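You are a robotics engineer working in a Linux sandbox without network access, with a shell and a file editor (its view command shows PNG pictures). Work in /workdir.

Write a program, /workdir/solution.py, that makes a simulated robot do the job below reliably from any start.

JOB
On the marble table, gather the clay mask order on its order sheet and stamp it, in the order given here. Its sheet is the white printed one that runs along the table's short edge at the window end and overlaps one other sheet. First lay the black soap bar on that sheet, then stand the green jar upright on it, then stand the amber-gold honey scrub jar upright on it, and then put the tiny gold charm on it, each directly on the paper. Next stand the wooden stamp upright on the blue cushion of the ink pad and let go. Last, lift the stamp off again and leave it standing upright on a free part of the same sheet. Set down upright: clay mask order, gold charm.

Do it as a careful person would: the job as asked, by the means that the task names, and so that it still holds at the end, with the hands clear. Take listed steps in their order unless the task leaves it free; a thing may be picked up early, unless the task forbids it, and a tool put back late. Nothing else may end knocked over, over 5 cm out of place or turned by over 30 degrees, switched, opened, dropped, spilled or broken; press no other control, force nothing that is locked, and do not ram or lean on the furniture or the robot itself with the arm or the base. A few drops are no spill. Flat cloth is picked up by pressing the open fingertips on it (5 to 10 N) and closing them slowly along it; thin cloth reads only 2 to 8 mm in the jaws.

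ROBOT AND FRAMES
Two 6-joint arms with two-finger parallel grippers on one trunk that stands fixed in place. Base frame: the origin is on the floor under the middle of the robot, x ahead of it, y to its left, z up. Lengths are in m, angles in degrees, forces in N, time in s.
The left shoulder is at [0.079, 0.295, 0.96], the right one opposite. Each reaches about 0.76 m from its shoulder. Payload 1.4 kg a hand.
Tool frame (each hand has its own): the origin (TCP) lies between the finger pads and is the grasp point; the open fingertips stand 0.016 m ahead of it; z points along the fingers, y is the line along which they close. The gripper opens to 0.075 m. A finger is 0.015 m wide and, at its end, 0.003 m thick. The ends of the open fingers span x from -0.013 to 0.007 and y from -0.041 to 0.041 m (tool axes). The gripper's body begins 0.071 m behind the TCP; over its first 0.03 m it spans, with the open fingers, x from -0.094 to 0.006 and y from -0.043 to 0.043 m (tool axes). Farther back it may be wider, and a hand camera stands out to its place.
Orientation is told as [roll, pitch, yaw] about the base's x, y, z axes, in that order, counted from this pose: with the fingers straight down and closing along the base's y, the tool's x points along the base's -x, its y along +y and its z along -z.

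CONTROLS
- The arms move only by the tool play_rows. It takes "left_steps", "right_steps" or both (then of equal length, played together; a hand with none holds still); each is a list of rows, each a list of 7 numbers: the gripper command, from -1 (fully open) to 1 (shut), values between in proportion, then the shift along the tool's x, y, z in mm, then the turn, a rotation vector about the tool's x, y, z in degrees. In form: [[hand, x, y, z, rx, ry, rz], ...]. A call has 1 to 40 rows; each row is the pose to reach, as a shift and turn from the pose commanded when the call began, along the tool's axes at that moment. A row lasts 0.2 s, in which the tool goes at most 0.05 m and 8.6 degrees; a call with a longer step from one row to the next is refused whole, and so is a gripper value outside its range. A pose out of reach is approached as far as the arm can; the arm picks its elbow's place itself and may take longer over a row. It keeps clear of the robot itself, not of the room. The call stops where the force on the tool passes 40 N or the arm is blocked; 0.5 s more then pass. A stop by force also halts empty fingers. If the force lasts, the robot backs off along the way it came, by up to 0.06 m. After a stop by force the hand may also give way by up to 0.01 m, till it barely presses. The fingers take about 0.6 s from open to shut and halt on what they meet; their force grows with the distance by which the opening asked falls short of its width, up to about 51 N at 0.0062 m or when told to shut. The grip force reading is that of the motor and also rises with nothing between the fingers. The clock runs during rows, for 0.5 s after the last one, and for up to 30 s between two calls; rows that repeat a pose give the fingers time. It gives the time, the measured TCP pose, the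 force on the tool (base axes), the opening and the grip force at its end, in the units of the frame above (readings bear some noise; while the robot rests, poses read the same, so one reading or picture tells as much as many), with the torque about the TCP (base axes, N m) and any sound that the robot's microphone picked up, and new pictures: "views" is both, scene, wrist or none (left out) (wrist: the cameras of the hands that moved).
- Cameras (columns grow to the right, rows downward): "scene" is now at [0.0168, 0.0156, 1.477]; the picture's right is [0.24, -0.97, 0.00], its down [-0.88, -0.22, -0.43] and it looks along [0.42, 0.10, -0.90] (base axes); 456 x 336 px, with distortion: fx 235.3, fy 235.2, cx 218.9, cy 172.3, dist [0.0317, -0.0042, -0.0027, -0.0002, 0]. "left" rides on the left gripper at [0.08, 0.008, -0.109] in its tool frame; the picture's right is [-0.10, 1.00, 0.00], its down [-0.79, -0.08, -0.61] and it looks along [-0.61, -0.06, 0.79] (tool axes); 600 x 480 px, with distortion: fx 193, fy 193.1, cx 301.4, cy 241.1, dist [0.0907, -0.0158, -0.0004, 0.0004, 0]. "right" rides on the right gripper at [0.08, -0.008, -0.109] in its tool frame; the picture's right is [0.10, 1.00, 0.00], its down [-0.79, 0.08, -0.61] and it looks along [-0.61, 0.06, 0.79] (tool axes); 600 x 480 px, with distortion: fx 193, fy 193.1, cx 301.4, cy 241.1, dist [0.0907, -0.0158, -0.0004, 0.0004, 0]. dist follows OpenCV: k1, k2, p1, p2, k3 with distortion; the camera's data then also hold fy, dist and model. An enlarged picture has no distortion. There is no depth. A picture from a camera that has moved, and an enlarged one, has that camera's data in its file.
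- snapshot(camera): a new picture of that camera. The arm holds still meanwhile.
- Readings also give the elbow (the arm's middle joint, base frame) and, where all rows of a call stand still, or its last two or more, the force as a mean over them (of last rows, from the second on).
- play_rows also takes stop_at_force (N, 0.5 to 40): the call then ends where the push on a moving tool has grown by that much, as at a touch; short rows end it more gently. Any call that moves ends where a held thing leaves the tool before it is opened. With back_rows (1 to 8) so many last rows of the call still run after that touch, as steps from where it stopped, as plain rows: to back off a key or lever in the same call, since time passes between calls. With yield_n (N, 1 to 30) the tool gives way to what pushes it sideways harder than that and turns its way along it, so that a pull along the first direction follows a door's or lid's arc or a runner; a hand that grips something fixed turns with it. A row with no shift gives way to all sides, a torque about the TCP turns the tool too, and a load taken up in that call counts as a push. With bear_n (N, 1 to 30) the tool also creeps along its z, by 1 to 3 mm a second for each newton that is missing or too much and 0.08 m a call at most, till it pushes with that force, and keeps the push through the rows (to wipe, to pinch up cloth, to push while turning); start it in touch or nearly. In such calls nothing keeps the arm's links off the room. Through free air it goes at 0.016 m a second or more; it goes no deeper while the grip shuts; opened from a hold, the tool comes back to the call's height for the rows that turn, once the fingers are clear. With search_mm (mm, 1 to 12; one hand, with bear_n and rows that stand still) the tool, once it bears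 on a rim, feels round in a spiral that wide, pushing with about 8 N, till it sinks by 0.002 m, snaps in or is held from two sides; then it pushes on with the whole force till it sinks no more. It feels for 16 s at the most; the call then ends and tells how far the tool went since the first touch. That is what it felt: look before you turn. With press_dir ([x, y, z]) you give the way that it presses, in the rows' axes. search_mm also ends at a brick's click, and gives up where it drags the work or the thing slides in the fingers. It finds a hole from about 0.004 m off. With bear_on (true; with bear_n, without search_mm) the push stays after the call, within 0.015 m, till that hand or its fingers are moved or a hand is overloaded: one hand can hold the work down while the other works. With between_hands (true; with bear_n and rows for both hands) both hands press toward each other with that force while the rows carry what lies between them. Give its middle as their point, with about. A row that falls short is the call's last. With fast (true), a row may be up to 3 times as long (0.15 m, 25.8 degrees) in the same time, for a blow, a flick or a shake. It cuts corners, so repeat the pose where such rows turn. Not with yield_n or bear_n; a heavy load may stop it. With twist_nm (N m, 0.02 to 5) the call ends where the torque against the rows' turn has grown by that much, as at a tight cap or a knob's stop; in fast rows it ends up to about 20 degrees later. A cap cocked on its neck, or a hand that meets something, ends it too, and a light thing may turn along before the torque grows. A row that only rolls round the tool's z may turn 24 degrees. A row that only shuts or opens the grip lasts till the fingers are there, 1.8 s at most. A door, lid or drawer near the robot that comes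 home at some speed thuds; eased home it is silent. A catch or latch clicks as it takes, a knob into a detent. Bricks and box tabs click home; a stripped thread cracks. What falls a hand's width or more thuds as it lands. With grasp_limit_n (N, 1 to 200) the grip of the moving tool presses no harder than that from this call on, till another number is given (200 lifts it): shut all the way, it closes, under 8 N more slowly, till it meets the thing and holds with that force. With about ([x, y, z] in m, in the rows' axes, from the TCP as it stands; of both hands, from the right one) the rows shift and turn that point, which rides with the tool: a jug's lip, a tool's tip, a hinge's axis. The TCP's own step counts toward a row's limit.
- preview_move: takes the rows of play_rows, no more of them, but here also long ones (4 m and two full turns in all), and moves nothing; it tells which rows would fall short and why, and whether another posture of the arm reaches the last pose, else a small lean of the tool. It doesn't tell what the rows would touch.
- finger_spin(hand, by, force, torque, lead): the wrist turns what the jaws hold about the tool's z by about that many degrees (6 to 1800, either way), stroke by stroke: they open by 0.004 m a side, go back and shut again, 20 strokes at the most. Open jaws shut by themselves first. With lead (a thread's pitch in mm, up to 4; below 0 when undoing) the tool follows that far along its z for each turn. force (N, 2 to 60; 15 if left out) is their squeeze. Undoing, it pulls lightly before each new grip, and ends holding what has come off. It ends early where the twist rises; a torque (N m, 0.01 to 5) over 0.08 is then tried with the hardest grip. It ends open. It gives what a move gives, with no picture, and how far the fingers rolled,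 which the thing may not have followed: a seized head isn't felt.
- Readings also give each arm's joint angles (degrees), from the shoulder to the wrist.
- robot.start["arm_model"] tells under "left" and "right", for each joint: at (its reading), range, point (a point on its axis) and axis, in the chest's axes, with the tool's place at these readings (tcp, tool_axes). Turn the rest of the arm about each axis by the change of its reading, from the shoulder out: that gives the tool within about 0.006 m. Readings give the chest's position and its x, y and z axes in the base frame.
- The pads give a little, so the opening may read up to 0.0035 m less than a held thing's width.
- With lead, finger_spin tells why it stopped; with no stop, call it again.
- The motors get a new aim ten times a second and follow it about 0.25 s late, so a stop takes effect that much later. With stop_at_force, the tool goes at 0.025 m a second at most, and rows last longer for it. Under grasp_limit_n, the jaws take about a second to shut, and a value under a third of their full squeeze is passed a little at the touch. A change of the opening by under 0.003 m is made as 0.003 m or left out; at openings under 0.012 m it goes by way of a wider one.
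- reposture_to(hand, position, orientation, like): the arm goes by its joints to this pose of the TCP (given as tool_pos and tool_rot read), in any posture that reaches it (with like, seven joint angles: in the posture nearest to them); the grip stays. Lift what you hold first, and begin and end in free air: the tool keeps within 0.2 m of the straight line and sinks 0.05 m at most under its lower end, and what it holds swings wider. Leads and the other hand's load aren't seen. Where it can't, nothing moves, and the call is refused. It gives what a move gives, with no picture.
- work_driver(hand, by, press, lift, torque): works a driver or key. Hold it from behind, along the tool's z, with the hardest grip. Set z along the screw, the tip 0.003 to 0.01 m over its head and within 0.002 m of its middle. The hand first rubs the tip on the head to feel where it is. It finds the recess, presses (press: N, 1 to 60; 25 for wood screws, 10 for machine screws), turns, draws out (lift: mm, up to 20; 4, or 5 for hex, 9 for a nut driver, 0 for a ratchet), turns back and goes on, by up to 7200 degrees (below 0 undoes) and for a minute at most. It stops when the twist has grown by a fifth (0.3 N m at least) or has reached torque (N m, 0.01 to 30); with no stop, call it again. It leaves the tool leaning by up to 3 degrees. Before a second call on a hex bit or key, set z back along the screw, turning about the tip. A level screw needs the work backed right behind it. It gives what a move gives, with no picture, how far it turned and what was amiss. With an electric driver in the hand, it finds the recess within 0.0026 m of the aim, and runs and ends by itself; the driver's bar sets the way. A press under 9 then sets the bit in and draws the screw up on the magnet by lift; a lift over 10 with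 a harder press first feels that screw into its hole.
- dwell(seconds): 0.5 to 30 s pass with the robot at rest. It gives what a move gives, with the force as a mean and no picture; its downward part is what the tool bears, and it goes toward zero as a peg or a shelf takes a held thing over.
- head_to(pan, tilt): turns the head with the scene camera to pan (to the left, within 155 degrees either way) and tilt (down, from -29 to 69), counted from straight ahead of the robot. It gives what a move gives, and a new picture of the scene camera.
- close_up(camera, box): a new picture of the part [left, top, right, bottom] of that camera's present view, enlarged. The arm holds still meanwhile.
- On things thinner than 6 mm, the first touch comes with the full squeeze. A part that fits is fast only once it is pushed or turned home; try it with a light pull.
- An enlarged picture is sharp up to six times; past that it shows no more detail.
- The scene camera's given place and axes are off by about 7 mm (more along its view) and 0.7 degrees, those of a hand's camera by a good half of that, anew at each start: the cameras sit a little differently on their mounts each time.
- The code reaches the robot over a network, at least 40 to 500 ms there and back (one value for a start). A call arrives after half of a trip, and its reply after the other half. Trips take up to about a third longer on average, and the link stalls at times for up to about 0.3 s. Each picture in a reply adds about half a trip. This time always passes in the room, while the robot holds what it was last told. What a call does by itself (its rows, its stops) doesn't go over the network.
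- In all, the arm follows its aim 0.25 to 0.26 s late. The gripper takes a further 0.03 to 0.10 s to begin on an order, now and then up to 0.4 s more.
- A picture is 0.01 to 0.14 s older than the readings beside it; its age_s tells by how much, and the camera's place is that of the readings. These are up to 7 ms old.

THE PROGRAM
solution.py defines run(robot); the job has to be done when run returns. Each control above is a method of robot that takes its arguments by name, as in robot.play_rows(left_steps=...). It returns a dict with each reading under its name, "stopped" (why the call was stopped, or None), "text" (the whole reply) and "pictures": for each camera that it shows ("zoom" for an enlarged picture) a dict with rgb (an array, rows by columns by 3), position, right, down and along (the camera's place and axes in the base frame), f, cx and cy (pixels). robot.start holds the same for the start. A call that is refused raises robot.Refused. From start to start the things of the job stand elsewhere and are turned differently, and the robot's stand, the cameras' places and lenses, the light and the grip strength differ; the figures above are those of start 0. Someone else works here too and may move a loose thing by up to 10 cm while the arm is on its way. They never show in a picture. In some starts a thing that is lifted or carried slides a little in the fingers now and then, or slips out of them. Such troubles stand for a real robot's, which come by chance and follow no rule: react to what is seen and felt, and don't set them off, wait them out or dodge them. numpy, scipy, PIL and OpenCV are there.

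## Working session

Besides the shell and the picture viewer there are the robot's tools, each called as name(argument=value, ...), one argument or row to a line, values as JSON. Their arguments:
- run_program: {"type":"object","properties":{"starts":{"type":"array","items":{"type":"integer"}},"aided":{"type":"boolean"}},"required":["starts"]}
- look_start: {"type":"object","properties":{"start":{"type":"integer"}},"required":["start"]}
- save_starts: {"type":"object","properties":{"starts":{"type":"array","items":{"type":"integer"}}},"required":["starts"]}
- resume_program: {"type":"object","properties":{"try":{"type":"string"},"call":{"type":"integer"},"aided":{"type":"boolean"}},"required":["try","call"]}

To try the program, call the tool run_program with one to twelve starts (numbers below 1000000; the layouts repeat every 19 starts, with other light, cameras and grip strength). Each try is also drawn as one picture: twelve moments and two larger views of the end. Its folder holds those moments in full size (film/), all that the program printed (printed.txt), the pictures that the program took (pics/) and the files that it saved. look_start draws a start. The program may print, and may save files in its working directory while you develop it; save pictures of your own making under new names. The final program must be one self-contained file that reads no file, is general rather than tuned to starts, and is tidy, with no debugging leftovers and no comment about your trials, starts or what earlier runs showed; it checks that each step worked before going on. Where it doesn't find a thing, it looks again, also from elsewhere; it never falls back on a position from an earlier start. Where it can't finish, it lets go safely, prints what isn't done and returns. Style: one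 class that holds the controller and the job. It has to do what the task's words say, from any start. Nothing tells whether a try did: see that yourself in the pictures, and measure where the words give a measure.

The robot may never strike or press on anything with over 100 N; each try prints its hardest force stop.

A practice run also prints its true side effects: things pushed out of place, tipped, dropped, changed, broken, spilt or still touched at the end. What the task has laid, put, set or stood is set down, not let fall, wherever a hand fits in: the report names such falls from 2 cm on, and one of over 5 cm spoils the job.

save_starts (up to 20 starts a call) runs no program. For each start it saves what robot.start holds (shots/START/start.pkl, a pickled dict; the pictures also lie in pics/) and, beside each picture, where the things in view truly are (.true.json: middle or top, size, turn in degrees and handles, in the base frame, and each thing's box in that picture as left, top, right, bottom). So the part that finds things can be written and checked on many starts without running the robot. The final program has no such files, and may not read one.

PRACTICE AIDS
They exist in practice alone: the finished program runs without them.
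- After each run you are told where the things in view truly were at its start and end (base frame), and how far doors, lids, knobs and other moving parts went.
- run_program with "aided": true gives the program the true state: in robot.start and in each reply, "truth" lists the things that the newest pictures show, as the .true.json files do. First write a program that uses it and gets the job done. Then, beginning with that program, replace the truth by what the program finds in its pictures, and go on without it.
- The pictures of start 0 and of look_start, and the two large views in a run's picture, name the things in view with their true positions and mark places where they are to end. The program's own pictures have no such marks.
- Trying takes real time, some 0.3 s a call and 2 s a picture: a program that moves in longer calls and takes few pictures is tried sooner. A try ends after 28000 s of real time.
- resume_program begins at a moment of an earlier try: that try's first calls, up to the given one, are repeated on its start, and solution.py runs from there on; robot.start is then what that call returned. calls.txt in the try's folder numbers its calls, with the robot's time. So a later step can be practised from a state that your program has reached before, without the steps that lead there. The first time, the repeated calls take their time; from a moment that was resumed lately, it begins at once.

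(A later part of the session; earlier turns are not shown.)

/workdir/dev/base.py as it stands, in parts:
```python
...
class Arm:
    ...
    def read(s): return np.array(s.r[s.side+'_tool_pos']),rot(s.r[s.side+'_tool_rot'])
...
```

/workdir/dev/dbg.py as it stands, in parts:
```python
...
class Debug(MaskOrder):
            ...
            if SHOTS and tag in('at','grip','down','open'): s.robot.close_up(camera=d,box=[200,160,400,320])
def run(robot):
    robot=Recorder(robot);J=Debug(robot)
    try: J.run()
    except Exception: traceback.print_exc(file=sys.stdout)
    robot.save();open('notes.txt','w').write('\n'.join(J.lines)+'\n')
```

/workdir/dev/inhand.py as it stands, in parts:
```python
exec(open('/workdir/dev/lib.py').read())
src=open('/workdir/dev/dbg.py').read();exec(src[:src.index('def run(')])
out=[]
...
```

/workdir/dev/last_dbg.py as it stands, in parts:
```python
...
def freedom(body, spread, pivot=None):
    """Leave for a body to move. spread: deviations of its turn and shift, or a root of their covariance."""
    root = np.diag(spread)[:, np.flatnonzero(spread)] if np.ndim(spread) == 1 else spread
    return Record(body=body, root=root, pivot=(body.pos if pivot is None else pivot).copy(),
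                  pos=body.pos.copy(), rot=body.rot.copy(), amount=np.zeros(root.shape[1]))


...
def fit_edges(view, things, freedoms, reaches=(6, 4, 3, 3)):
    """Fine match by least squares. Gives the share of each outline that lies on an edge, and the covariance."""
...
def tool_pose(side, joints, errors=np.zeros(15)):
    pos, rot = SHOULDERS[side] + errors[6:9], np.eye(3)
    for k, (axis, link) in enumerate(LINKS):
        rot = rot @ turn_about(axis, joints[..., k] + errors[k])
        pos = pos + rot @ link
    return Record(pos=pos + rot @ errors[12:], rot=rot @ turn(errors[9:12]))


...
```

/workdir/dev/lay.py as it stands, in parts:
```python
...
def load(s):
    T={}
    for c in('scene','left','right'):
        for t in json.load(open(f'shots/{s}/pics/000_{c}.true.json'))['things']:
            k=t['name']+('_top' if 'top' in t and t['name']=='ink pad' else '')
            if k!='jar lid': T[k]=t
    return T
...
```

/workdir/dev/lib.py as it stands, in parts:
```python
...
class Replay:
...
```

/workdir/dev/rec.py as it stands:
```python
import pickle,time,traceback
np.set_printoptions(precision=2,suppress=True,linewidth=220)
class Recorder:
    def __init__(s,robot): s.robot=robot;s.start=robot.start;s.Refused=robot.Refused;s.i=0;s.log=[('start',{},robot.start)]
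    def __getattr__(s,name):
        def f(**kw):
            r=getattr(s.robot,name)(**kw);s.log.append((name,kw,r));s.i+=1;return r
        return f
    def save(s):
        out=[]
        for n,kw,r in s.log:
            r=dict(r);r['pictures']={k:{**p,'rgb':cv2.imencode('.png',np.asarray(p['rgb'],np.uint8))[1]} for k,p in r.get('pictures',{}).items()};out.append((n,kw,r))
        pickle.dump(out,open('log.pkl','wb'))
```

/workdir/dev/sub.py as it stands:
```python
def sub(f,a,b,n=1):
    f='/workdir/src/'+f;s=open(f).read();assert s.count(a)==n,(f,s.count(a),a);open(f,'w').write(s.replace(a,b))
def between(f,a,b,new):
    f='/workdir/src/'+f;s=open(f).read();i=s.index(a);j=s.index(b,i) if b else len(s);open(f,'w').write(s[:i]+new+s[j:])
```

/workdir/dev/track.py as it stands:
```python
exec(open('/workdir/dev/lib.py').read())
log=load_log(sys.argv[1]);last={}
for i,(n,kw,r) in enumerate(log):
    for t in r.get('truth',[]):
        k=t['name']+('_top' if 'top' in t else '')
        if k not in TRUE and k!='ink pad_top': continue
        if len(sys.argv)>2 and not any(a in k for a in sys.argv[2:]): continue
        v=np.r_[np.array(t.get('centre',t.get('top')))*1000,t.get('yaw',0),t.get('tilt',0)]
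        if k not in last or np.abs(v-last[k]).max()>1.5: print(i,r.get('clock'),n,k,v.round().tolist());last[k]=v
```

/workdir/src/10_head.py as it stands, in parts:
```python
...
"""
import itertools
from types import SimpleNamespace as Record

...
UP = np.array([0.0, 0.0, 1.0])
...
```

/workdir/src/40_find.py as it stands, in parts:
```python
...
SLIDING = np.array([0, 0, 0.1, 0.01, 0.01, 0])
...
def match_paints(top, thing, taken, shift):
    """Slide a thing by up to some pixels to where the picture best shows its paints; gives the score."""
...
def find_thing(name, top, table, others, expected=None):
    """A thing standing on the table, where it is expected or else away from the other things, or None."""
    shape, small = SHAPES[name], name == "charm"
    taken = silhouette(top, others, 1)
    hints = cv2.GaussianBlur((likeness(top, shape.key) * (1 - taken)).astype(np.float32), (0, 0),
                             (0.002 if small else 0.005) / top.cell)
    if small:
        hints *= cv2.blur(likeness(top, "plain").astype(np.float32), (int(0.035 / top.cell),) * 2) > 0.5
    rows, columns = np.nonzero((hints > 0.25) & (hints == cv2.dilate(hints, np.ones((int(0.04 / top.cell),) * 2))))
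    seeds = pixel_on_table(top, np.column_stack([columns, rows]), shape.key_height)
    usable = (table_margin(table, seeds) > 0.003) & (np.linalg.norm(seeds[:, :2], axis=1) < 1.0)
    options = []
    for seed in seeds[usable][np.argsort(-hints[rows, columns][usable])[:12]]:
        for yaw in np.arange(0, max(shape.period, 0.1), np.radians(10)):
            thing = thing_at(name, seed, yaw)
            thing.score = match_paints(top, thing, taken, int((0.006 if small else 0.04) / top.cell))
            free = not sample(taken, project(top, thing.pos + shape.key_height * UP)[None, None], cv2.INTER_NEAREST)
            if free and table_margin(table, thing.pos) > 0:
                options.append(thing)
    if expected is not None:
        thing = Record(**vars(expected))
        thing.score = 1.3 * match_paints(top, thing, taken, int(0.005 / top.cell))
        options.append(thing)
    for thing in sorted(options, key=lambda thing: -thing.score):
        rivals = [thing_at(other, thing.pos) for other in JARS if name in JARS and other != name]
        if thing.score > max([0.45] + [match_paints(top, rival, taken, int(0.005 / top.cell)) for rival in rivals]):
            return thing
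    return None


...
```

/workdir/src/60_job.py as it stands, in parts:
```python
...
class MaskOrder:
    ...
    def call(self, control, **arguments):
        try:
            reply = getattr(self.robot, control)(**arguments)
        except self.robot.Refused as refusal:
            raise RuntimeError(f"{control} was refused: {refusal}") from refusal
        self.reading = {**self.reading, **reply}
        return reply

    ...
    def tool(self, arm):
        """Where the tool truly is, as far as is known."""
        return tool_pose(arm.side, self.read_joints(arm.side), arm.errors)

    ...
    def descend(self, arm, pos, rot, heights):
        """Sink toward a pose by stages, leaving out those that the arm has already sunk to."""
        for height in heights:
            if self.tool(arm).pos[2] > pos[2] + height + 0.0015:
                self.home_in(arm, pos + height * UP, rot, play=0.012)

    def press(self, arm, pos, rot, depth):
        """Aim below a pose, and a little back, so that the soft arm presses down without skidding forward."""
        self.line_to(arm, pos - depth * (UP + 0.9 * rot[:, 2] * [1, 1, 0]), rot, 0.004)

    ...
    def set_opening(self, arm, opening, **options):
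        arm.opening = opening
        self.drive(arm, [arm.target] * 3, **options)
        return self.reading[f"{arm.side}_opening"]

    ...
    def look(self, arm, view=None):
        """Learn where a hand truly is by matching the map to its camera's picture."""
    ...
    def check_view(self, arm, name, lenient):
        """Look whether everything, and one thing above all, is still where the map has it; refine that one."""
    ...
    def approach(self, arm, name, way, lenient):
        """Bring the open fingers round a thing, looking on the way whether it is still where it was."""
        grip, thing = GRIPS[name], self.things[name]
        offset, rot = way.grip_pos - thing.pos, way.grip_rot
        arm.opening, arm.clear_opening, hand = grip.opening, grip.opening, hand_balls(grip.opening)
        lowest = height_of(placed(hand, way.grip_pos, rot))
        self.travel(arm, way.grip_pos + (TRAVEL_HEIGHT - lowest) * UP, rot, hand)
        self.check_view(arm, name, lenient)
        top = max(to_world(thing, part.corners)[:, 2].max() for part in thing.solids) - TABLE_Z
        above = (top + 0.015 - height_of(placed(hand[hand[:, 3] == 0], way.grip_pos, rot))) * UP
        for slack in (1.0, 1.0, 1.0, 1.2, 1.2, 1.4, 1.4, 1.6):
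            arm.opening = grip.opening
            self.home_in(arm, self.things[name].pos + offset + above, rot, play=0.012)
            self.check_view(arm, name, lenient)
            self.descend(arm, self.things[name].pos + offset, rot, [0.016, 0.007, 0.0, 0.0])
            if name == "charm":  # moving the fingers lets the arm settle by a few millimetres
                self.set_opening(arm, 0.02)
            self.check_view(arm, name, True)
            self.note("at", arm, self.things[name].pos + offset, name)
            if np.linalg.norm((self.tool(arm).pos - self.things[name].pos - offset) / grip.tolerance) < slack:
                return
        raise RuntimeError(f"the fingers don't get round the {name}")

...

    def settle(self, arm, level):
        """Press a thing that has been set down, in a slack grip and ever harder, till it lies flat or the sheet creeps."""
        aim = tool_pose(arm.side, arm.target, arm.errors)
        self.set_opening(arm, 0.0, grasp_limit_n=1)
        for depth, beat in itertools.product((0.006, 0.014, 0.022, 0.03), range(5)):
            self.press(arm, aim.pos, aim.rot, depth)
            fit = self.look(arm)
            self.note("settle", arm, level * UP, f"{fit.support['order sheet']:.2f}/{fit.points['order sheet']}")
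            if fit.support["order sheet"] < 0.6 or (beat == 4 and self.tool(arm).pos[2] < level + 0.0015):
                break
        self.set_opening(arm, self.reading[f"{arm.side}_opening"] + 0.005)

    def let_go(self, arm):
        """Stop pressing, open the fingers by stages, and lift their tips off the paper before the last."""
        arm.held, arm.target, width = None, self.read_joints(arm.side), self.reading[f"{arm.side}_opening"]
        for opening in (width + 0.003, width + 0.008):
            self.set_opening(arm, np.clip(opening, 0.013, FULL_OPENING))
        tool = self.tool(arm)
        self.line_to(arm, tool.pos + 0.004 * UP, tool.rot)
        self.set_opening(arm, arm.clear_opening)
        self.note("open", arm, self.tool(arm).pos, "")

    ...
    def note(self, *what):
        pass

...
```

```bash
cd /workdir && for r in $(ls runs | awk '$1>="021" && $1<"039"'); do if [ -s runs/$r/printed.txt ] && grep -q '>' runs/$r/printed.txt; then echo "== $r"; cut -c1-330 runs/$r/printed.txt | head -5; fi; done | head -150
```

```text
== 021_start29
RuntimeError('the soap is not where it was')
air 7/1>1 4/1>0 0/0>0 0/0>0 0/0>0 0/0>0 6/1>77T180 9/180>0T180 9/178>1T180 1/179>0T180 7/179>1T180 0/180>1T180 4/178>5T180
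press 1/1>1 0/0>4 0/0>1 0/0>0 0/0>0 0/0>0 2/177>8T180 1/178>0T180 1/179>1T180 2/178>0T180 1/179>1T180 1/179>0T180
== 021_start32
RuntimeError('the soap is not where it was')
air 7/2>1 0/0>0 7/0>0 5/3>0
press 0/0>33 2/2>1 2/2>5 0/1>13
== 021_start33
RuntimeError('the right arm stopped: stopped in row 5 (right hand): the force on the tool passed its limit at 40 N (the readings are from after the stop); the commanded pose is now the measured one')
air 2/1>1 4/1>0 0/0>0 0/0>0
press 2/1>3 0/0>0 0/0>0
== 022_start29
RuntimeError('the soap is not where it was')
air 12/1>3 9/1>1 0/0>0 0/0>0 0/0>0 0/0>0 3/0>1 0/1>0
press 1/1>0 0/0>2 0/0>0 0/0>0 0/0>0 0/0>14 0/0>19
== 022_start37
RuntimeError('the soap is not where it was')
air 7/1>1 10/0>2 5/0>1 9/2>2 0/0>0 0/0>0
press 0/0>0 1/2>1 0/0>1 0/0>0 0/0>0 0/0>19
== 023_start22
press 3/1>0 8/1>1
near 0/0>0 0/0>1
air 3/0>0 3/1>75T136
marble 2/1>0
== 023_start28
the soap is not where it was
the soap is not where it was
press 1/1>0 2/2>0s2 4/1>4 1/1>0s7 1/0>0
near 1/1>0 1/1>0 1/1>0 2/1>0
air 3/1>58T180 4/1>4 5/0>0 5/0>0 5/0>4s6
== 023_start29
press 1/1>0 1/1>1s8 1/0>0s7 1/1>1s2
near 2/1>0 1/1>0 1/0>0 2/0>55T90
air 1/1>0s4 3/1>7 5/0>0
marble 2/1>0 0/0>0 5/2>1
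== 023_start37
the soap is not where it was
the soap is not where it was
press 1/2>1 7/1>3s2
near 1/1>1 1/0>0 2/1>22T91
air 5/0>0
== 024_start22
the soap is not where it was
the right arm stopped: row 1 steps farther than a row can; nothing moved
(25, 0.012) 2/2>0 5/7>1+5s22 1/3>120T90s2
(6, 0.012) 0/0>1 3/5>2+4s16
(1, 0.012) 2/3>0+4s21
== 024_start28
(25, 0.012) 2/2>1 1/1>6+3 2/2>4T90
(6, 0.012) 0/0>0 2/1>0
(1, 0.012) 1/1>0 1/1>0
(1, 0.02) 0/0>0s3 0/0>6
== 024_start29
(25, 0.012) 0/0>3+8s9 1/1>9+6T90s4
(6, 0.012) 0/0>2+6s4
(1, 0.012) 0/0>0s6
(1, 0.02) 0/0>1+2s6 0/0>1+4s8
== 024_start37
the soap is not where it was
(25, 0.012) 
(6, 0.012) 2/2>1+8s25
(1, 0.012) 1/2>0s11
(1, 0.02) 2/3>22+5T90s15
== 026_start28
the right arm stopped: row 1 steps farther than a row can; nothing moved
the right arm stopped: stopped in row 2 (right hand): the force on the tool passed its limit at 40 N (the readings are from after the stop); the commanded pose is now the measured one
(0.02, 0.008) 11/1 11/1 0/0 f7 F2 0/0>1s2 | 11/0 9/1 1/1 f6 F3 1/1>0s3 | 1/1 1/1 0/0 f11 F5 0/1>0s5 | 0/1 0/1 0/0 f3 F9 0/0>1s8 | 10/1 9/1 0/0 f6 F3 0/0>0s3 | 15/0 13/0 0/0 f2 F4 0/0>0
(0.014, 0.014) 5/1 2/3 0/0 f7 F4 0/0>0s2 | 9/1 5/1 0/0 f13 F2 0/0>8s6 | 1/1 1/1 0/1 f9 F7 0/1>1+10s20 | 1/1 0/0 0/0 f6 F7 0/0>1s20 | 8/1 4/0 0/0 f5 F3 0/0>0 | 10/1 9/1 0/0 f4 F2 0/0>0s2
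(0.02, None) 4/1 3/1 0/0 f9 F1 0/0>0s4 | 1/0 1/0 0/0 f12 F5 1/1>0s9 | 7/1 4/1 0/0 f8 F4 0/0>0 | 7/1 5/1 0/0 f6 F4 0/0>0
== 026_start29
the right arm stopped: stopped in row 10 (right hand): the held thing left the tool; the commanded pose is now the measured one
(0.02, 0.008) 10/1 7/1 0/0 f2 F4 0/0>1+4s9 | 1/1 0/0 0/0 f5 F4 0/0>0s2 | 30/3 25/3 1/2 f4 F0 3/2>1 | 6/0 4/1 1/2 f3 F3 1/2>1+3s6 | 14/1 23/1 0/0 f4 F3 0/0>0
(0.014, 0.014) 14/1 11/1 0/0 f2 F2 0/0>0 | 17/1 14/2 1/1 f-0 F2 1/1>0 | 4/1 4/4 2/2 f8 F3 2/2>1+10s20 | 2/0 3/0 1/1 f1 F4 1/1>1 | 8/1 5/0 0/0 f4 F3 0/0>0+3s4 | 13/2 10/1 0/0 f4 F2 0/0>1s2
(0.02, None) 5/0 5/0 0/0 f10 F3 0/1>1s9 | 8/1 7/1 0/0 f8 F3 0/0>0s4 | 11/0 7/0 0/0 f3 F4 0/0>0 | 8/0 5/6 1/1 f4 F4 1/1>1s5 | 20/1 19/2 0/1 f1 F4 3/1>6T180 | 12/1 12/1 0/0 f4 F3 0/0>0
== 026_start37
the soap is not where it was
the right arm stopped: stopped in row 3 (right hand): the held thing left the tool; the commanded pose is now the measured one
the right arm stopped: stopped in row 3 (right hand): the held thing left the tool; the commanded pose is now the measured one
the soap is not where it was
(0.02, 0.008) 8/1 4/0 0/0 f6 F3 0/1>1+5s9 | 11/1 9/1 1/2 f8 F3 1/3>0+4s7 | 16/1 14/1 0/0 f4 F4 0/0>0 | 6/1 2/1 0/0 f5 F4 0/1>2s4
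== 029_start22
the soap is not where it was
the fingers don't get round the soap
1/1 1/1 0/0 0/0>1 | 1/2 1/1 0/0 0/0>2 | 1/2 1/0 1/0 1/0>1s6 | 1/1 0/0 1/0 1/0>1s2 | 0/0 0/0 2/4 0/0>0 | 1/2 1/1 0/0 1/1>1s2 | 0/0 0/0 0/0 0/0>0 | 1/0 0/0 0/0 0/0>0 | 1/1 2/1 0/0 0/0>0 | 1/1 1/1 1/1 1/1>0 | 1/2 1/1 1/2 1/2>0 | 2/3 2/4 2/4 2/4>1
== 029_start28
the right arm stopped: stopped in row 1 (right hand): the force on the tool passed its limit at 40 N (the readings are from after the stop); the commanded pose is now the measured one
1/1 1/1 1/1 1/1>3s2 | 1/1 0/0 0/0 0/0>1s2 | 1/1 0/0 1/1 1/0>0s4 | 1/1 1/1 1/1 0/0>0s16 | 1/1 0/0 0/0 0/0>4s13 | 1/1 0/1 1/1 0/1>0s2 | 2/2 1/2 1/2 1/2>1s2 | 1/1 1/1 0/0 0/0>0 | 1/1 1/1 1/2 1/2>0s4 | 1/1 0/0 0/0 1/1>0s4 | 1/1 0/0 0/0 0/0>0 | 1/2 1/2 0/0 0/0>1 | 2/1 4/1 1/1 1/1>2
== 029_start29
1/1 1/1 0/0 0/0>1 | 1/2 1/2 1/2 1/2>4s8 | 1/1 1/1 1/2 1/2>1s5 | 1/1 0/0 0/0 0/0>4s11 | 0/0 0/0 0/0 0/0>0s19 | 0/0 0/0 0/0 0/0>1s5 | 1/1 4/1 2/2 1/1>39T180 | 1/1 0/0 0/0 0/0>1s4 | 1/1 1/1 1/2 1/2>3 | 1/1 0/0 0/1 0/1>2s8 | 1/0 7/1 3/0 4/1>2 | 1/1 1/1 1/1 1/1>2s4 | 1/1 0/0 0/0 0/0>2s4 | 0/0 0/0 0/0 0/0>5s12
== 029_start37
1/1 1/1 1/1 1/2>0 | 1/0 0/0 0/0 1/0>0 | 0/0 0/0 0/0 0/0>0s2 | 0/0 0/0 0/0 0/0>0 | 1/1 1/1 1/1 1/1>5 | 1/2 1/1 0/1 0/1>0s6 | 0/0 0/0 0/0 1/1>0s5 | 3/1 1/2 0/0 0/0>2 | 0/0 0/0 0/0 0/0>0 | 1/1 2/0 1/0 1/0>0 | 1/1 0/0 1/3 1/3>3T90
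== 031_start29
RuntimeError('the soap is not where it was')
slack 3/3 0/0 0/0>0 | 2/2 0/0 4/9>1 | 3/4 0/0 0/0>1 | 1/2 0/0 3/5>0 | 1/1 0/0 0/0>0 | 2/2 0/0 0/0>6
slackpress 2/3 0/0 0/0>5 | 1/1 0/0 0/0>5 | 1/2 0/0 0/0>7 | 1/1 0/0 0/0>9 | 2/3 0/0 1/1>0 | 1/1 0/0 0/0>8
== 031_start37
RuntimeError('the right arm stopped: row 1 steps farther than a row can; nothing moved')
slack 0/0 0/0 0/0>0 | 3/4 0/0 1/0>0 | 2/4 0/0 1/0>1 | 2/2 0/0 0/0>0 | 1/2 0/0 0/0>0 | 4/5 0/0 0/0>0 | 0/0 0/0 0/0>1
slackpress 2/2 0/0 0/0>0 | 1/1 0/0 0/0>0 | 1/2 0/0 0/0>0 | 0/0 0/0 0/0>1 | 1/1 0/0 0/0>0 | 2/3 0/0 0/0>3
== 032_start28
A 1/2 0/0d3>0 | 1/2 0/0d-0>0 | 2/2 0/0d1>0 | 1/2 0/0d0>0 | 2/2 0/0d2>0 | 2/3 0/0d1>0 | 2/3 0/0d-1>0 | 1/1 0/0d-1>0 | 1/1 0/0d4>0 | 3/3 0/0d5>0 | 1/1 0/0d0>0 | 0/0 0/0d0>1
B 2/3 0/0d-0>1 | 1/1 0/0d-2>0 | 1/1 0/0d1>0 | 1/2 17/48d-1>5T180 | 0/0 0/0d-1>0 | 1/1 0/0d0>0 | 2/2 0/0d0>0 | 2/2 0/0d-2>0 | 2/3 4/9d-3>1 | 3/3 2/3d-1>0 | 0/0 0/0d-0>3 | 16/90 16/90d-0>0
== 032_start29
A 0/0 0/0d2>0 | 2/2 0/0d3>0 | 0/1 0/0d6>0
B 0/0 0/0d4>0 | 1/2 0/0d1>0 | 2/3 0/0d3>13T90
== 032_start37
A 1/1 0/0d1>0 | 1/0 0/0d5>0 | 1/2 0/0d5>0 | 1/2 0/0d7>0 | 1/2 0/0d2>0 | 1/1 0/0d3>0 | 1/2 0/0d-1>0 | 0/0 0/0d-1>0 | 0/0 0/0d-0>0 | 3/4 0/0d-0>0 | 1/1 0/0d5>0 | 1/2 0/0d4>0 | 1/1 0/0d-0>0 | 0/0 0/0d-1>0 | 1/2 1/2d3>0 | 1/2 0/0d3>0 | 1/2 0/0d1>0 | 2/3 0/0d5>0 | 1/1 0/0d-1>0 | 2/3 0/0d-1>0
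B 1/1 0/0d-2>0 | 1/1 0/0d1>0 | 1/1 0/0d0>0 | 1/1 0/0d0>0 | 2/2 0/0d-1>2 | 2/2 0/0d0>0 | 1/1 0/0d2>0 | 0/0 0/0d0>0 | 2/3 0/0d1>0 | 0/0 0/0d-0>1 | 0/0 0/0d1>0 | 1/2 0/0d-0>0 | 2/3 0/0d-0>1 | 1/2 0/0d2>0 | 2/4 0/0d0>0 | 2/3 0/0d0>0 | 2/2 0/0d2>0 | 2/3 0/0d0>0 | 1/2 0/0d2>0 | 2/3 0/0d2>0
== 033_start28
AttributeError("'NoneType' object has no attribute 'grip_pos'") 0/0 0/0d0
AttributeError("'NoneType' object has no attribute 'grip_pos'") 0/0 0/0d0
AttributeError("'NoneType' object has no attribute 'grip_pos'") 0/0 0/0d0
AttributeError("'NoneType' object has no attribute 'grip_pos'") 0/0 0/0d0
A 1/1 0/0d0>0 | 1/1 0/0d4>0 | 2/3 0/0d3>0 | 1/1 0/0d-0>0 | 1/0 0/0d0>0 | 2/2 0/0d3>0 | 3/6 1/0d2>1 | 0/0 0/0d0>17
== 033_start29
A 2/3 0/0d0>0 | 1/1 0/0d2>6 | 1/2 16/90d6>0
== 033_start32
RuntimeError('the right arm stopped: stopped in row 4 (right hand): the held thing left the tool; the commanded pose is now the measured one') 2/2 0/0d3
RuntimeError('the right arm stopped: stopped in row 4 (right hand): the held thing left the tool; the commanded pose is now the measured one') 2/3 0/0d2
A 2/2 0/0d3>0 | 3/4 0/0d3>0 | 1/2 0/0d4>1 | 0/1 0/0d1>0 | 1/1 0/0d2>0 | 0/1 0/0d0>0 | 0/0 0/0d1>0 | 0/0 0/0d4>0 | 2/2 0/0d3>7 | 1/0 0/0d-0>0 | 2/3 0/0d2>0 | 2/2 0/0d-1>0 | 1/1 0/0d6>0 | 0/0 0/0d5>0 | 1/2 0/0d-1>0 | 2/2 28/90d3>0
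== 033_start33
RuntimeError('the soap is not where it was') 3/3 11/17d-1
RuntimeError('the soap is not where it was') 3/3 11/17d-1
RuntimeError('the soap is not where it was') 3/3 11/17d-1
RuntimeError('the soap is not where it was') 3/3 11/17d-1
A 3/3 11/17d-1>0
== 034_start28
-0.0002 1/1 0/0 0/0d1N1>0 | 2/2 1/1 1/1d1N56>0 | 1/1 1/1 1/1d1N55>0 | 4/4 2/2 2/2d1N56>0 | 1/1 1/1 1/1d0N57>0 | 1/2 0/0 0/0d1N0>0 | 1/2 2/3 2/3d2N56>0 | 3/3 1/1 1/1d2N56>0 | 2/3 0/0 0/0d1N4>0 | 1/1 1/1 1/1d1N55>15 | 1/2 0/0 1/0d1N2>0 | 1/2 1/1 1/1d1N55>64T90
0.0001 1/2 0/0 0/0d1N2>0 | 1/1 0/0 0/0d-1N0>0 | 3/3 1/0 0/0d2N4>1 | 1/1 1/2 1/2d0N10>1 | 2/2 0/0 0/0d0N56>1 | 2/3 0/0 0/0d-0N0>1 | 2/3 0/0 0/0d0N11>0 | 3/4 0/0 0/0d1N1>4 | 0/0 0/0 0/0d0N10>1 | 1/2 0/0 0/0d-2N10>0 | 1/1 1/1 1/1d-1N1>1
== 034_start29
-0.0002 2/3 2/2 2/2d1N48>1 | 1/1 0/0 0/0d2N1>0 | 3/3 2/2 2/2d1N48>1 | 1/1 0/0 3/2d2N3>12T90
0.0001 2/3 0/0 0/0d5N3>0 | 1/1 0/0 0/0d4N4>4 | 1/2 5/6 3/6d6N5>0
== 034_start32
AttributeError("'NoneType' object has no attribute 'grip_pos'") 1/1 0/0 4/5d4N52
AttributeError("'NoneType' object has no attribute 'grip_pos'") 1/1 0/0 4/5d4N52
AttributeError("'NoneType' object has no attribute 'grip_pos'") 1/1 0/0 4/5d4N52
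AttributeError("'NoneType' object has no attribute 'grip_pos'") 1/1 0/0 4/5d4N52
-0.0002 1/1 1/1 1/1d0N50>0 | 1/2 0/0 0/0d1N49>1 | 1/2 1/3 1/3d-0N50>0 | 2/3 0/0 0/0d3N10>1
== 036_start28
RuntimeError('the right arm stopped: stopped in row 5 (right hand): the arm was blocked (hand on something outside); the commanded pose is now the measured one') 0/0 0/0 0/0 0/0d-2!the right arm stopped: row 1 steps farther than a row can; nothing moved!,-2
RuntimeError('the soap is not where it was') 12/2 8/11 9/12 9/13d-2,-6
RuntimeError('the soap is not where it was') 12/2 8/11 9/12 9/13d-2,-6
RuntimeError('the soap is not where it was') 12/2 8/11 9/12 9/13d-2,-6
0.004 2/2 0/0 0/0 0/0d1,-5>0 | 2/2 0/0 0/0 0/0d2,-0>82 | 0/0 0/0 0/0 0/0d-1,-4>0 | 0/0 0/0 0/0 0/0d-1,-4>0 | 0/0 0/0 0/0 0/0d1,-6>0 | 0/0 0/0 0/0 0/0d-1,-5>0 | 1/1 0/0 2/4 2/4d1,1>42T180 | 0/0 0/0 0/0 0/0d-0,-4>0
== 036_start29
RuntimeError('the soap is not where it was') 2/2 1/1 0/0 0/0d1,0
RuntimeError('the soap is not where it was') 2/2 1/1 0/0 0/0d1,0
RuntimeError('the soap is not where it was') 2/2 1/1 0/0 0/0d1,0
RuntimeError('the soap is not where it was') 2/2 1/1 0/0 0/0d1,0
```

```bash
cd /workdir && cat > dev/sheetstat.py <<'E'
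"sheet displacement between soap touch-down and release"
import glob,pickle,sys,os
import numpy as np
out=[]
for run in sorted(os.listdir('/workdir/runs')):
    f=f'/workdir/runs/{run}/log.pkl'
    if not os.path.exists(f) or run[:3]<sys.argv[1]: continue
    log=pickle.load(open(f,'rb'));C=None;C0=None;seq=[];on=False
    for i,(n,kw,r) in enumerate(log):
        for t in r.get('truth',[]):
            if t['name']=='clay mask order sheet': C=np.array(t['own_corners'])
        if kw.get('grasp_limit_n')==1 and C0 is None: C0=C;on=True
        if on and n=='play_rows':
            s='left' if 'left_steps' in kw else 'right'
            if kw[s+'_steps'][-1][0]<0.99: on=False
        if on and n=='dwell': seq.append('d')
        if C0 is not None and n=='snapshot' and kw['camera']=='scene':
            out.append(f"{run[-3:]}:{len(seq)}d{1000*np.linalg.norm(C-C0,axis=1).max():.0f}");break
print(' '.join(out))
E
python3 dev/sheetstat.py 039
```

```text
t38:1d1 t39:1d2 t40:1d1 t41:1d0 t42:1d1 t43:1d3 t44:1d0 t45:1d1 t46:1d0 t47:1d0 t48:1d1 t49:1d2 t50:1d0 t51:1d0 t53:1d1 t54:1d0 t55:1d6 t56:1d1 t57:1d1 109:1d1 130:1d5 138:1d11 159:1d2 t52:1d1 t56:1d2 t58:1d1 t59:1d0 t60:1d1 t61:1d0 t62:1d8 t63:1d2 t64:1d1 t65:1d1 t66:1d0 t67:1d4 t73:1d1 t76:1d0 t78:1d1 t21:1d0 t31:1d0 t34:1d1 200:1d7 201:1d0 202:0d4 203:1d0 204:1d1 205:1d1 206:1d1 207:1d12 208:1d1 209:1d2 210:1d1 211:1d0 212:1d0 213:1d1 214:1d2 215:1d1 216:1d1 217:1d1 218:1d3 219:1d4 220:1d2 221:2d0 222:0d1 223:0d4 224:0d6 226:0d0 227:0d1 228:0d7 229:0d1 230:0d4 231:0d1
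```

```bash
cd /workdir && cp -r src src_bak8 && cat > /tmp/e.py <<'E'
exec(open('/workdir/dev/sub.py').read())
sub('40_find.py','''        thing.score = 1.3 * match_paints(top, thing, taken, int(0.005 / top.cell))
''','''        thing.score = match_paints(top, thing, taken, int(0.005 / top.cell))
        thing.score *= 0.9 + 0.5 * fit_edges(top, others + [thing], [freedom(thing, SLIDING)]).support[name]
''')
E
python3 /tmp/e.py; cat > dev/rep2.py <<'E'
exec(open('/workdir/dev/lib.py').read())
src=open('/workdir/dev/dbg.py').read();exec(src[:src.index('def run(')])
R=Replay(sys.argv[1]);J=Debug(R)
try: J.run()
except (EOFError,AssertionError) as e: print('end',e)
print('\n'.join(l[:220] for l in J.lines if any(k in l for k in sys.argv[2:])))
E
grep -e MAP -e search -e 'not' runs/072_start225/notes.txt | head -12 | cut -c1-220; time python3 dev/rep2.py 072_start225 MAP search not
```

```text
[9] MAP ink p(338,275 0.89 0.9) green(485,-62 0.93 0.9) amber(422,2 0.94 0.8) cream(486,366 0.92 0.9) soap(647,-237 0.80 0.9) stamp(431,144 0.92 0.9) charm(668,-162 0.92 1.0) sheet 1.0
[28] MAP ink p(338,275 1.17 0.8) green(485,-62 1.22 0.9) amber(422,2 1.22 0.8) cream(486,366 1.20 0.9) soap(647,-237 1.04 0.9) stamp(431,143 1.20 0.9) charm(669,-162 1.21 1.0) sheet 1.0
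[32]   the soap is not where it was
[39] MAP ink p(338,275 1.17 0.8) green(485,-62 1.21 0.8) amber(422,2 1.22 0.8) cream(486,366 1.20 0.9) soap(644,-230 0.86 0.1) stamp(431,144 1.21 1.0) charm(669,-162 1.20 1.0) sheet 1.0
[41]  search ('soap', array([ 644.64, -231.28,  760.  ]), 0.84)
[43]  search ('soap', array([ 643.39, -231.28,  760.  ]), 0.83)
[45]  search ('soap', array([ 650.89, -231.28,  760.  ]), 0.84)
[47]  search ('soap', array([ 642.14, -231.28,  760.  ]), 0.49)
[50]  search ('soap', array([596.41, 140.41, 760.  ]), 0.56)
[52]  search ('soap', array([534.81, 297.88, 760.  ]), 0.51)
[54]  search None
[57]  search ('soap', array([ 642.14, -231.28,  760.  ]), 0.71)
Setback: the soap is not where it was.
end (43, 'snapshot', 'play_rows')
[9] MAP ink p(338,275 0.89 0.9) green(485,-62 0.93 0.9) amber(422,2 0.94 0.8) cream(486,366 0.92 0.9) soap(647,-237 0.80 0.9) stamp(431,144 0.92 0.9) charm(668,-162 0.92 1.0) sheet 1.0
[28] MAP ink p(338,275 1.18 0.8) green(485,-62 1.25 0.9) amber(422,2 1.20 0.8) cream(486,366 1.27 0.9) soap(647,-237 1.09 0.9) stamp(431,143 1.25 0.9) charm(669,-162 1.30 1.0) sheet 1.0
[32]   the soap is not where it was
[39] MAP ink p(338,275 1.18 0.8) green(485,-62 1.23 0.8) amber(422,2 1.20 0.8) cream(486,366 1.26 0.9) soap(712,-260 0.79 0.9) stamp(431,144 1.28 1.0) charm(669,-162 1.29 1.0) sheet 1.0
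[41]  search ('soap', array([ 714.7974, -261.5225,  760.    ]), 0.7)
real	0m21.104s
user	0m23.740s
sys	0m1.121s
```

```bash
cd /workdir && python3 dev/track.py 072_start225 soap | head -4; for r in 222 223 224 226 227 228 229 230 231; do echo "== $r"; awk '/PLAN charm/{p=1} /PLAN stamp/{p=0} p' runs/072_start$r/notes.txt | grep -v MAP | sed -E 's/(table|order|other|place|soap|green|amber|cream|stamp|ink p) [0-9.]+\/[0-9]+ ?//g; s/ F \[[^]]*\]//' | cut -c1-120 | grep -e 'at charm' -e PLAN -e 'not' -e grip -e "look" | awk '/look/{l=$0;next} /at charm|not/{print l " || " $0;next}{print}' | sed 's/  */ /g'; done
```

```text
0 0.0 start soap bar [660.0, -230.0, 772.0, -27.0, 0.0]
31 67.9 play_rows soap bar [725.0, -252.0, 772.0, -29.0, 0.0]
== 222
[126] PLAN charm right cost 0.9 tilt 14 to [427.51 51.78]
[135] look 0.84 [-0. -0. 0.1] [ 0.2 -0.1 0. ] charm 0.5/10 [-0.2 0.3] || [135] at charm [ 1. -0.3 -1.2] w 0.02 0.0
[136] grip charm [-1.2 -0.5 -2.4] w 0.0064 17.6
== 223
== 224
[119] PLAN charm right cost 1.8 tilt 26 to [528.51 19.48]
[129] look 0.86 [ 0. -0. -0.] [ 0.4 -0. -0.1] charm 0.6/17 [-0.2 0.6] || [129] at charm [-0.5 -0.9 -4. ] w 0.0199 0.0
[135] look 0.85 [ 0. -0.1 0.1] [0.2 0.7 0.7] charm 0.3/13 [-0. -0.1] || [135] at charm [-2.7 0.5 -1.1] w 0.0189 0.0
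[142] look 0.86 [-0. -0.1 0.2] [0.3 1.2 0.8] charm 0.3/14 [ 0. -0.1] || [142] the charm is not where it was
[153] PLAN charm right cost 1.6 tilt 24 to [528.51 19.47]
[163] look 0.88 [-0.1 0. 0. ] [-0.1 0.3 -0.2] charm 0.5/13 [-0. -0.] || [163] at charm [-1. 1.1 -4.6] w 0.0199 0.2
[171] look 0.87 [ 0. -0.1 0. ] [0.4 0.5 1.2] charm 0.5/14 [ 0. -0.1] || [171] at charm [-1. 0.8 -2.6] w 0.0199 0.1
[177] look 0.88 [-0. -0.1 -0. ] [ 0.3 -0.3 0.5] charm 0.3/15 [-0.1 0.5] || [177] at charm [-2.7 -1.2 -1. ] w 0.0189 0.0
[184] look 0.88 [ 0. -0.1 0. ] [0.4 0.2 0.6] charm 0.5/13 [-0. 0.3] || [184] at charm [ 2. -0.6 -0.5] w 0.0189 0.1
[185] grip charm [ 0.9 0.6 -0.8] w 0.0065 9.4
== 226
[122] PLAN charm right cost 1.2 tilt 22 to [424.91 121.81]
[131] look 0.85 [ 0.1 -0.3 0.1] [0.9 0.8 1.2] charm 0.5/11 [-0. 0.2] || [131] at charm [0.6 0.5 1.4] w 0.0176 0.1
[132] grip charm [0.3 0.7 1.1] w 0.0055 10.0
== 227
[119] PLAN charm right cost 3.1 tilt 36 to [602.35 39.59]
[128] look 0.74 [-0.1 -0. 0.1] [-0.5 0.5 0.2] charm 0.4/14 [0. 0.2] || [128] at charm [-2.2 -0. -1.8] w 0.0185 0.0
[135] look 0.75 [ 0. -0.1 0. ] [0.2 0.2 0.9] charm 0.7/12 [-0.1 0.5] || [135] at charm [ 1. -1. 1.] w 0.0195 0.0
[136] grip charm [1.8 0.2 0.9] w 0.006 7.3
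== 228
[119] PLAN charm right cost 4.1 tilt 39 to [469.73 166.55]
[127] look 0.84 [-0. 0.1 0. ] [ 0.2 0.3 -0.2] charm 0.6/12 [ 0.3 -0.4] || [127] at charm [-3.5 -0.4 -4.7] w 0.0199 0.0
[132] look 0.83 [ 0.1 -0. -0. ] [ 0.6 -0.4 1.9] charm 0.6/13 [ 0.2 -0.3] || [132] at charm [-5.5 -1.3 -1.7] w 0.0199 0.0
[138] look 0.83 [ 0. -0.1 0. ] [0.1 0.1 1. ] charm 0.5/15 [-0.3 0.1] || [138] at charm [ 0.2 -0.5 -4. ] w 0.019 0.1
[144] look 0.84 [ 0.1 -0.2 -0. ] [1. 0.4 2.3] charm 0.9/10 [-0.1 0.1] || [144] at charm [ 0.8 -0.5 0.8] w 0.019 0.0
[145] grip charm [ 2.7 0.8 -3.5] w 0.0055 7.8
== 229
[122] PLAN charm right cost 1.6 tilt 26 to [504.83 56.31]
[131] look 0.86 [-0. 0. 0.1] [ 0. -0.1 -0. ] charm 0.7/11 [-0.1 0.6] || [131] at charm [-0.6 -2. -2.5] w 0.0189 0.0
[138] look 0.86 [ 0.1 -0.1 -0. ] [0.5 0.4 1.1] charm 0.3/15 [ 0. -0.1] || [138] at charm [-0.8 0.4 -1.3] w 0.0189 0.1
[139] grip charm [-1.3 1. -1.4] w 0.006 8.1
== 230
[126] PLAN charm right cost 2.1 tilt 17 to [476.1 57.29]
[135] look 0.87 [0. 0. 0.] [ 0.4 0.2 -0.1] charm 0.3/9 [0.1 0. ] || [135] at charm [-2.3 -0.4 -5.4] w 0.0188 0.1
[142] look 0.84 [ 0. -0.1 0.1] [0.1 0.7 1. ] charm 0.3/11 [0. 0.] || [142] the charm is not where it was
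[153] PLAN charm right cost 1.4 tilt 19 to [484.87 65.47]
[162] look 0.83 [0. 0.1 0.1] [-0.2 0. -0.4] charm 0.3/11 [-0. 0.1] || [162] the charm is not where it was
[173] PLAN charm right cost 1.3 tilt 20 to [484.87 65.48]
[183] look 0.84 [0. 0. 0.1] [-0.1 0.7 -0.2] charm 0.6/8 [ 0. -0.2] || [183] at charm [-1.5 0.8 -3.1] w 0.0188 0.1
[190] look 0.84 [ 0. -0.1 0. ] [0.4 0.4 0.5] charm 0.3/13 [0.1 0.1] || [190] at charm [-0.7 -0.2 -4.6] w 0.0188 0.0
[196] look 0.84 [ 0.1 -0.2 -0. ] [0.6 0.1 1.4] charm 0.6/12 [ 0. -0.3] || [196] at charm [-2.1 -0.5 -0.6] w 0.0196 0.0
[197] grip charm [-3.1 -0.9 -1.9] w 0.0064 5.9
== 231
[163] PLAN charm right cost 3.3 tilt 34 to [586.19 16.88]
[173] look 0.75 [-0.1 0. 0.1] [-0.2 0.3 -0.2] charm 0.6/16 [0.2 0.3] || [173] at charm [-1.2 -0.7 -5.1] w 0.0205 0.1
[180] look 0.76 [-0. -0.1 0.1] [0.2 0.5 1.1] charm 0.4/17 [ 0.1 -0.1] || [180] at charm [ 0. -0.4 -1.4] w 0.0195 0.1
[181] grip charm [-0. -0.3 -1.4] w 0.0061 23.6
```

```bash
cd /workdir && cat > /tmp/e.py <<'E'
exec(open('/workdir/dev/sub.py').read())
sub('60_job.py','''            self.descend(arm, self.things[name].pos + offset, rot, [0.016, 0.007, 0.0, 0.0])
            if name == "charm":  # moving the fingers lets the arm settle by a few millimetres
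                self.set_opening(arm, 0.02)
            self.check_view(arm, name, True)
''','''            self.descend(arm, self.things[name].pos + offset, rot, [0.016, 0.008, 0.002, 0.002])
            self.check_view(arm, name, True)
            if name == "charm":  # moving the fingers lets the arm settle by a few millimetres
                self.set_opening(arm, 0.02)
''')
between('60_job.py','    def settle(','    def let_go(','''    def settle(self, arm, level):
        """Press a thing that has been set down, in a slack grip and ever harder, till it lies flat or the sheet creeps."""
        aim = tool_pose(arm.side, arm.target, arm.errors)
        self.set_opening(arm, 0.0, grasp_limit_n=1)
        for depth in (0.006, 0.014, 0.022, 0.03):
            self.press(arm, aim.pos, aim.rot, depth)
            self.call("dwell", seconds=10.0)
            self.note("settle", arm, level * UP, "")
            if self.tool(arm).pos[2] < level + 0.0015 or self.look(arm).support["order sheet"] < 0.6:
                break
        self.set_opening(arm, self.reading[f"{arm.side}_opening"] + 0.005)

''')
sub('10_head.py','import itertools\n','')
E
python3 /tmp/e.py; grep -n itertools src/*.py; cat dev/build.py; python3 dev/build.py rec.py dbg.py
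```

```text
"python3 dev/build.py [extra files]  -> solution.py"
import glob,sys
s=''.join(open(f).read() for f in sorted(glob.glob('/workdir/src/[0-9]*.py')))
for f in sys.argv[1:]: s+='\n\n'+open('/workdir/dev/'+f).read()
open('/workdir/solution.py','w').write(s);compile(s,'solution.py','exec');print(len(s.splitlines()),'lines')
1514 lines
```

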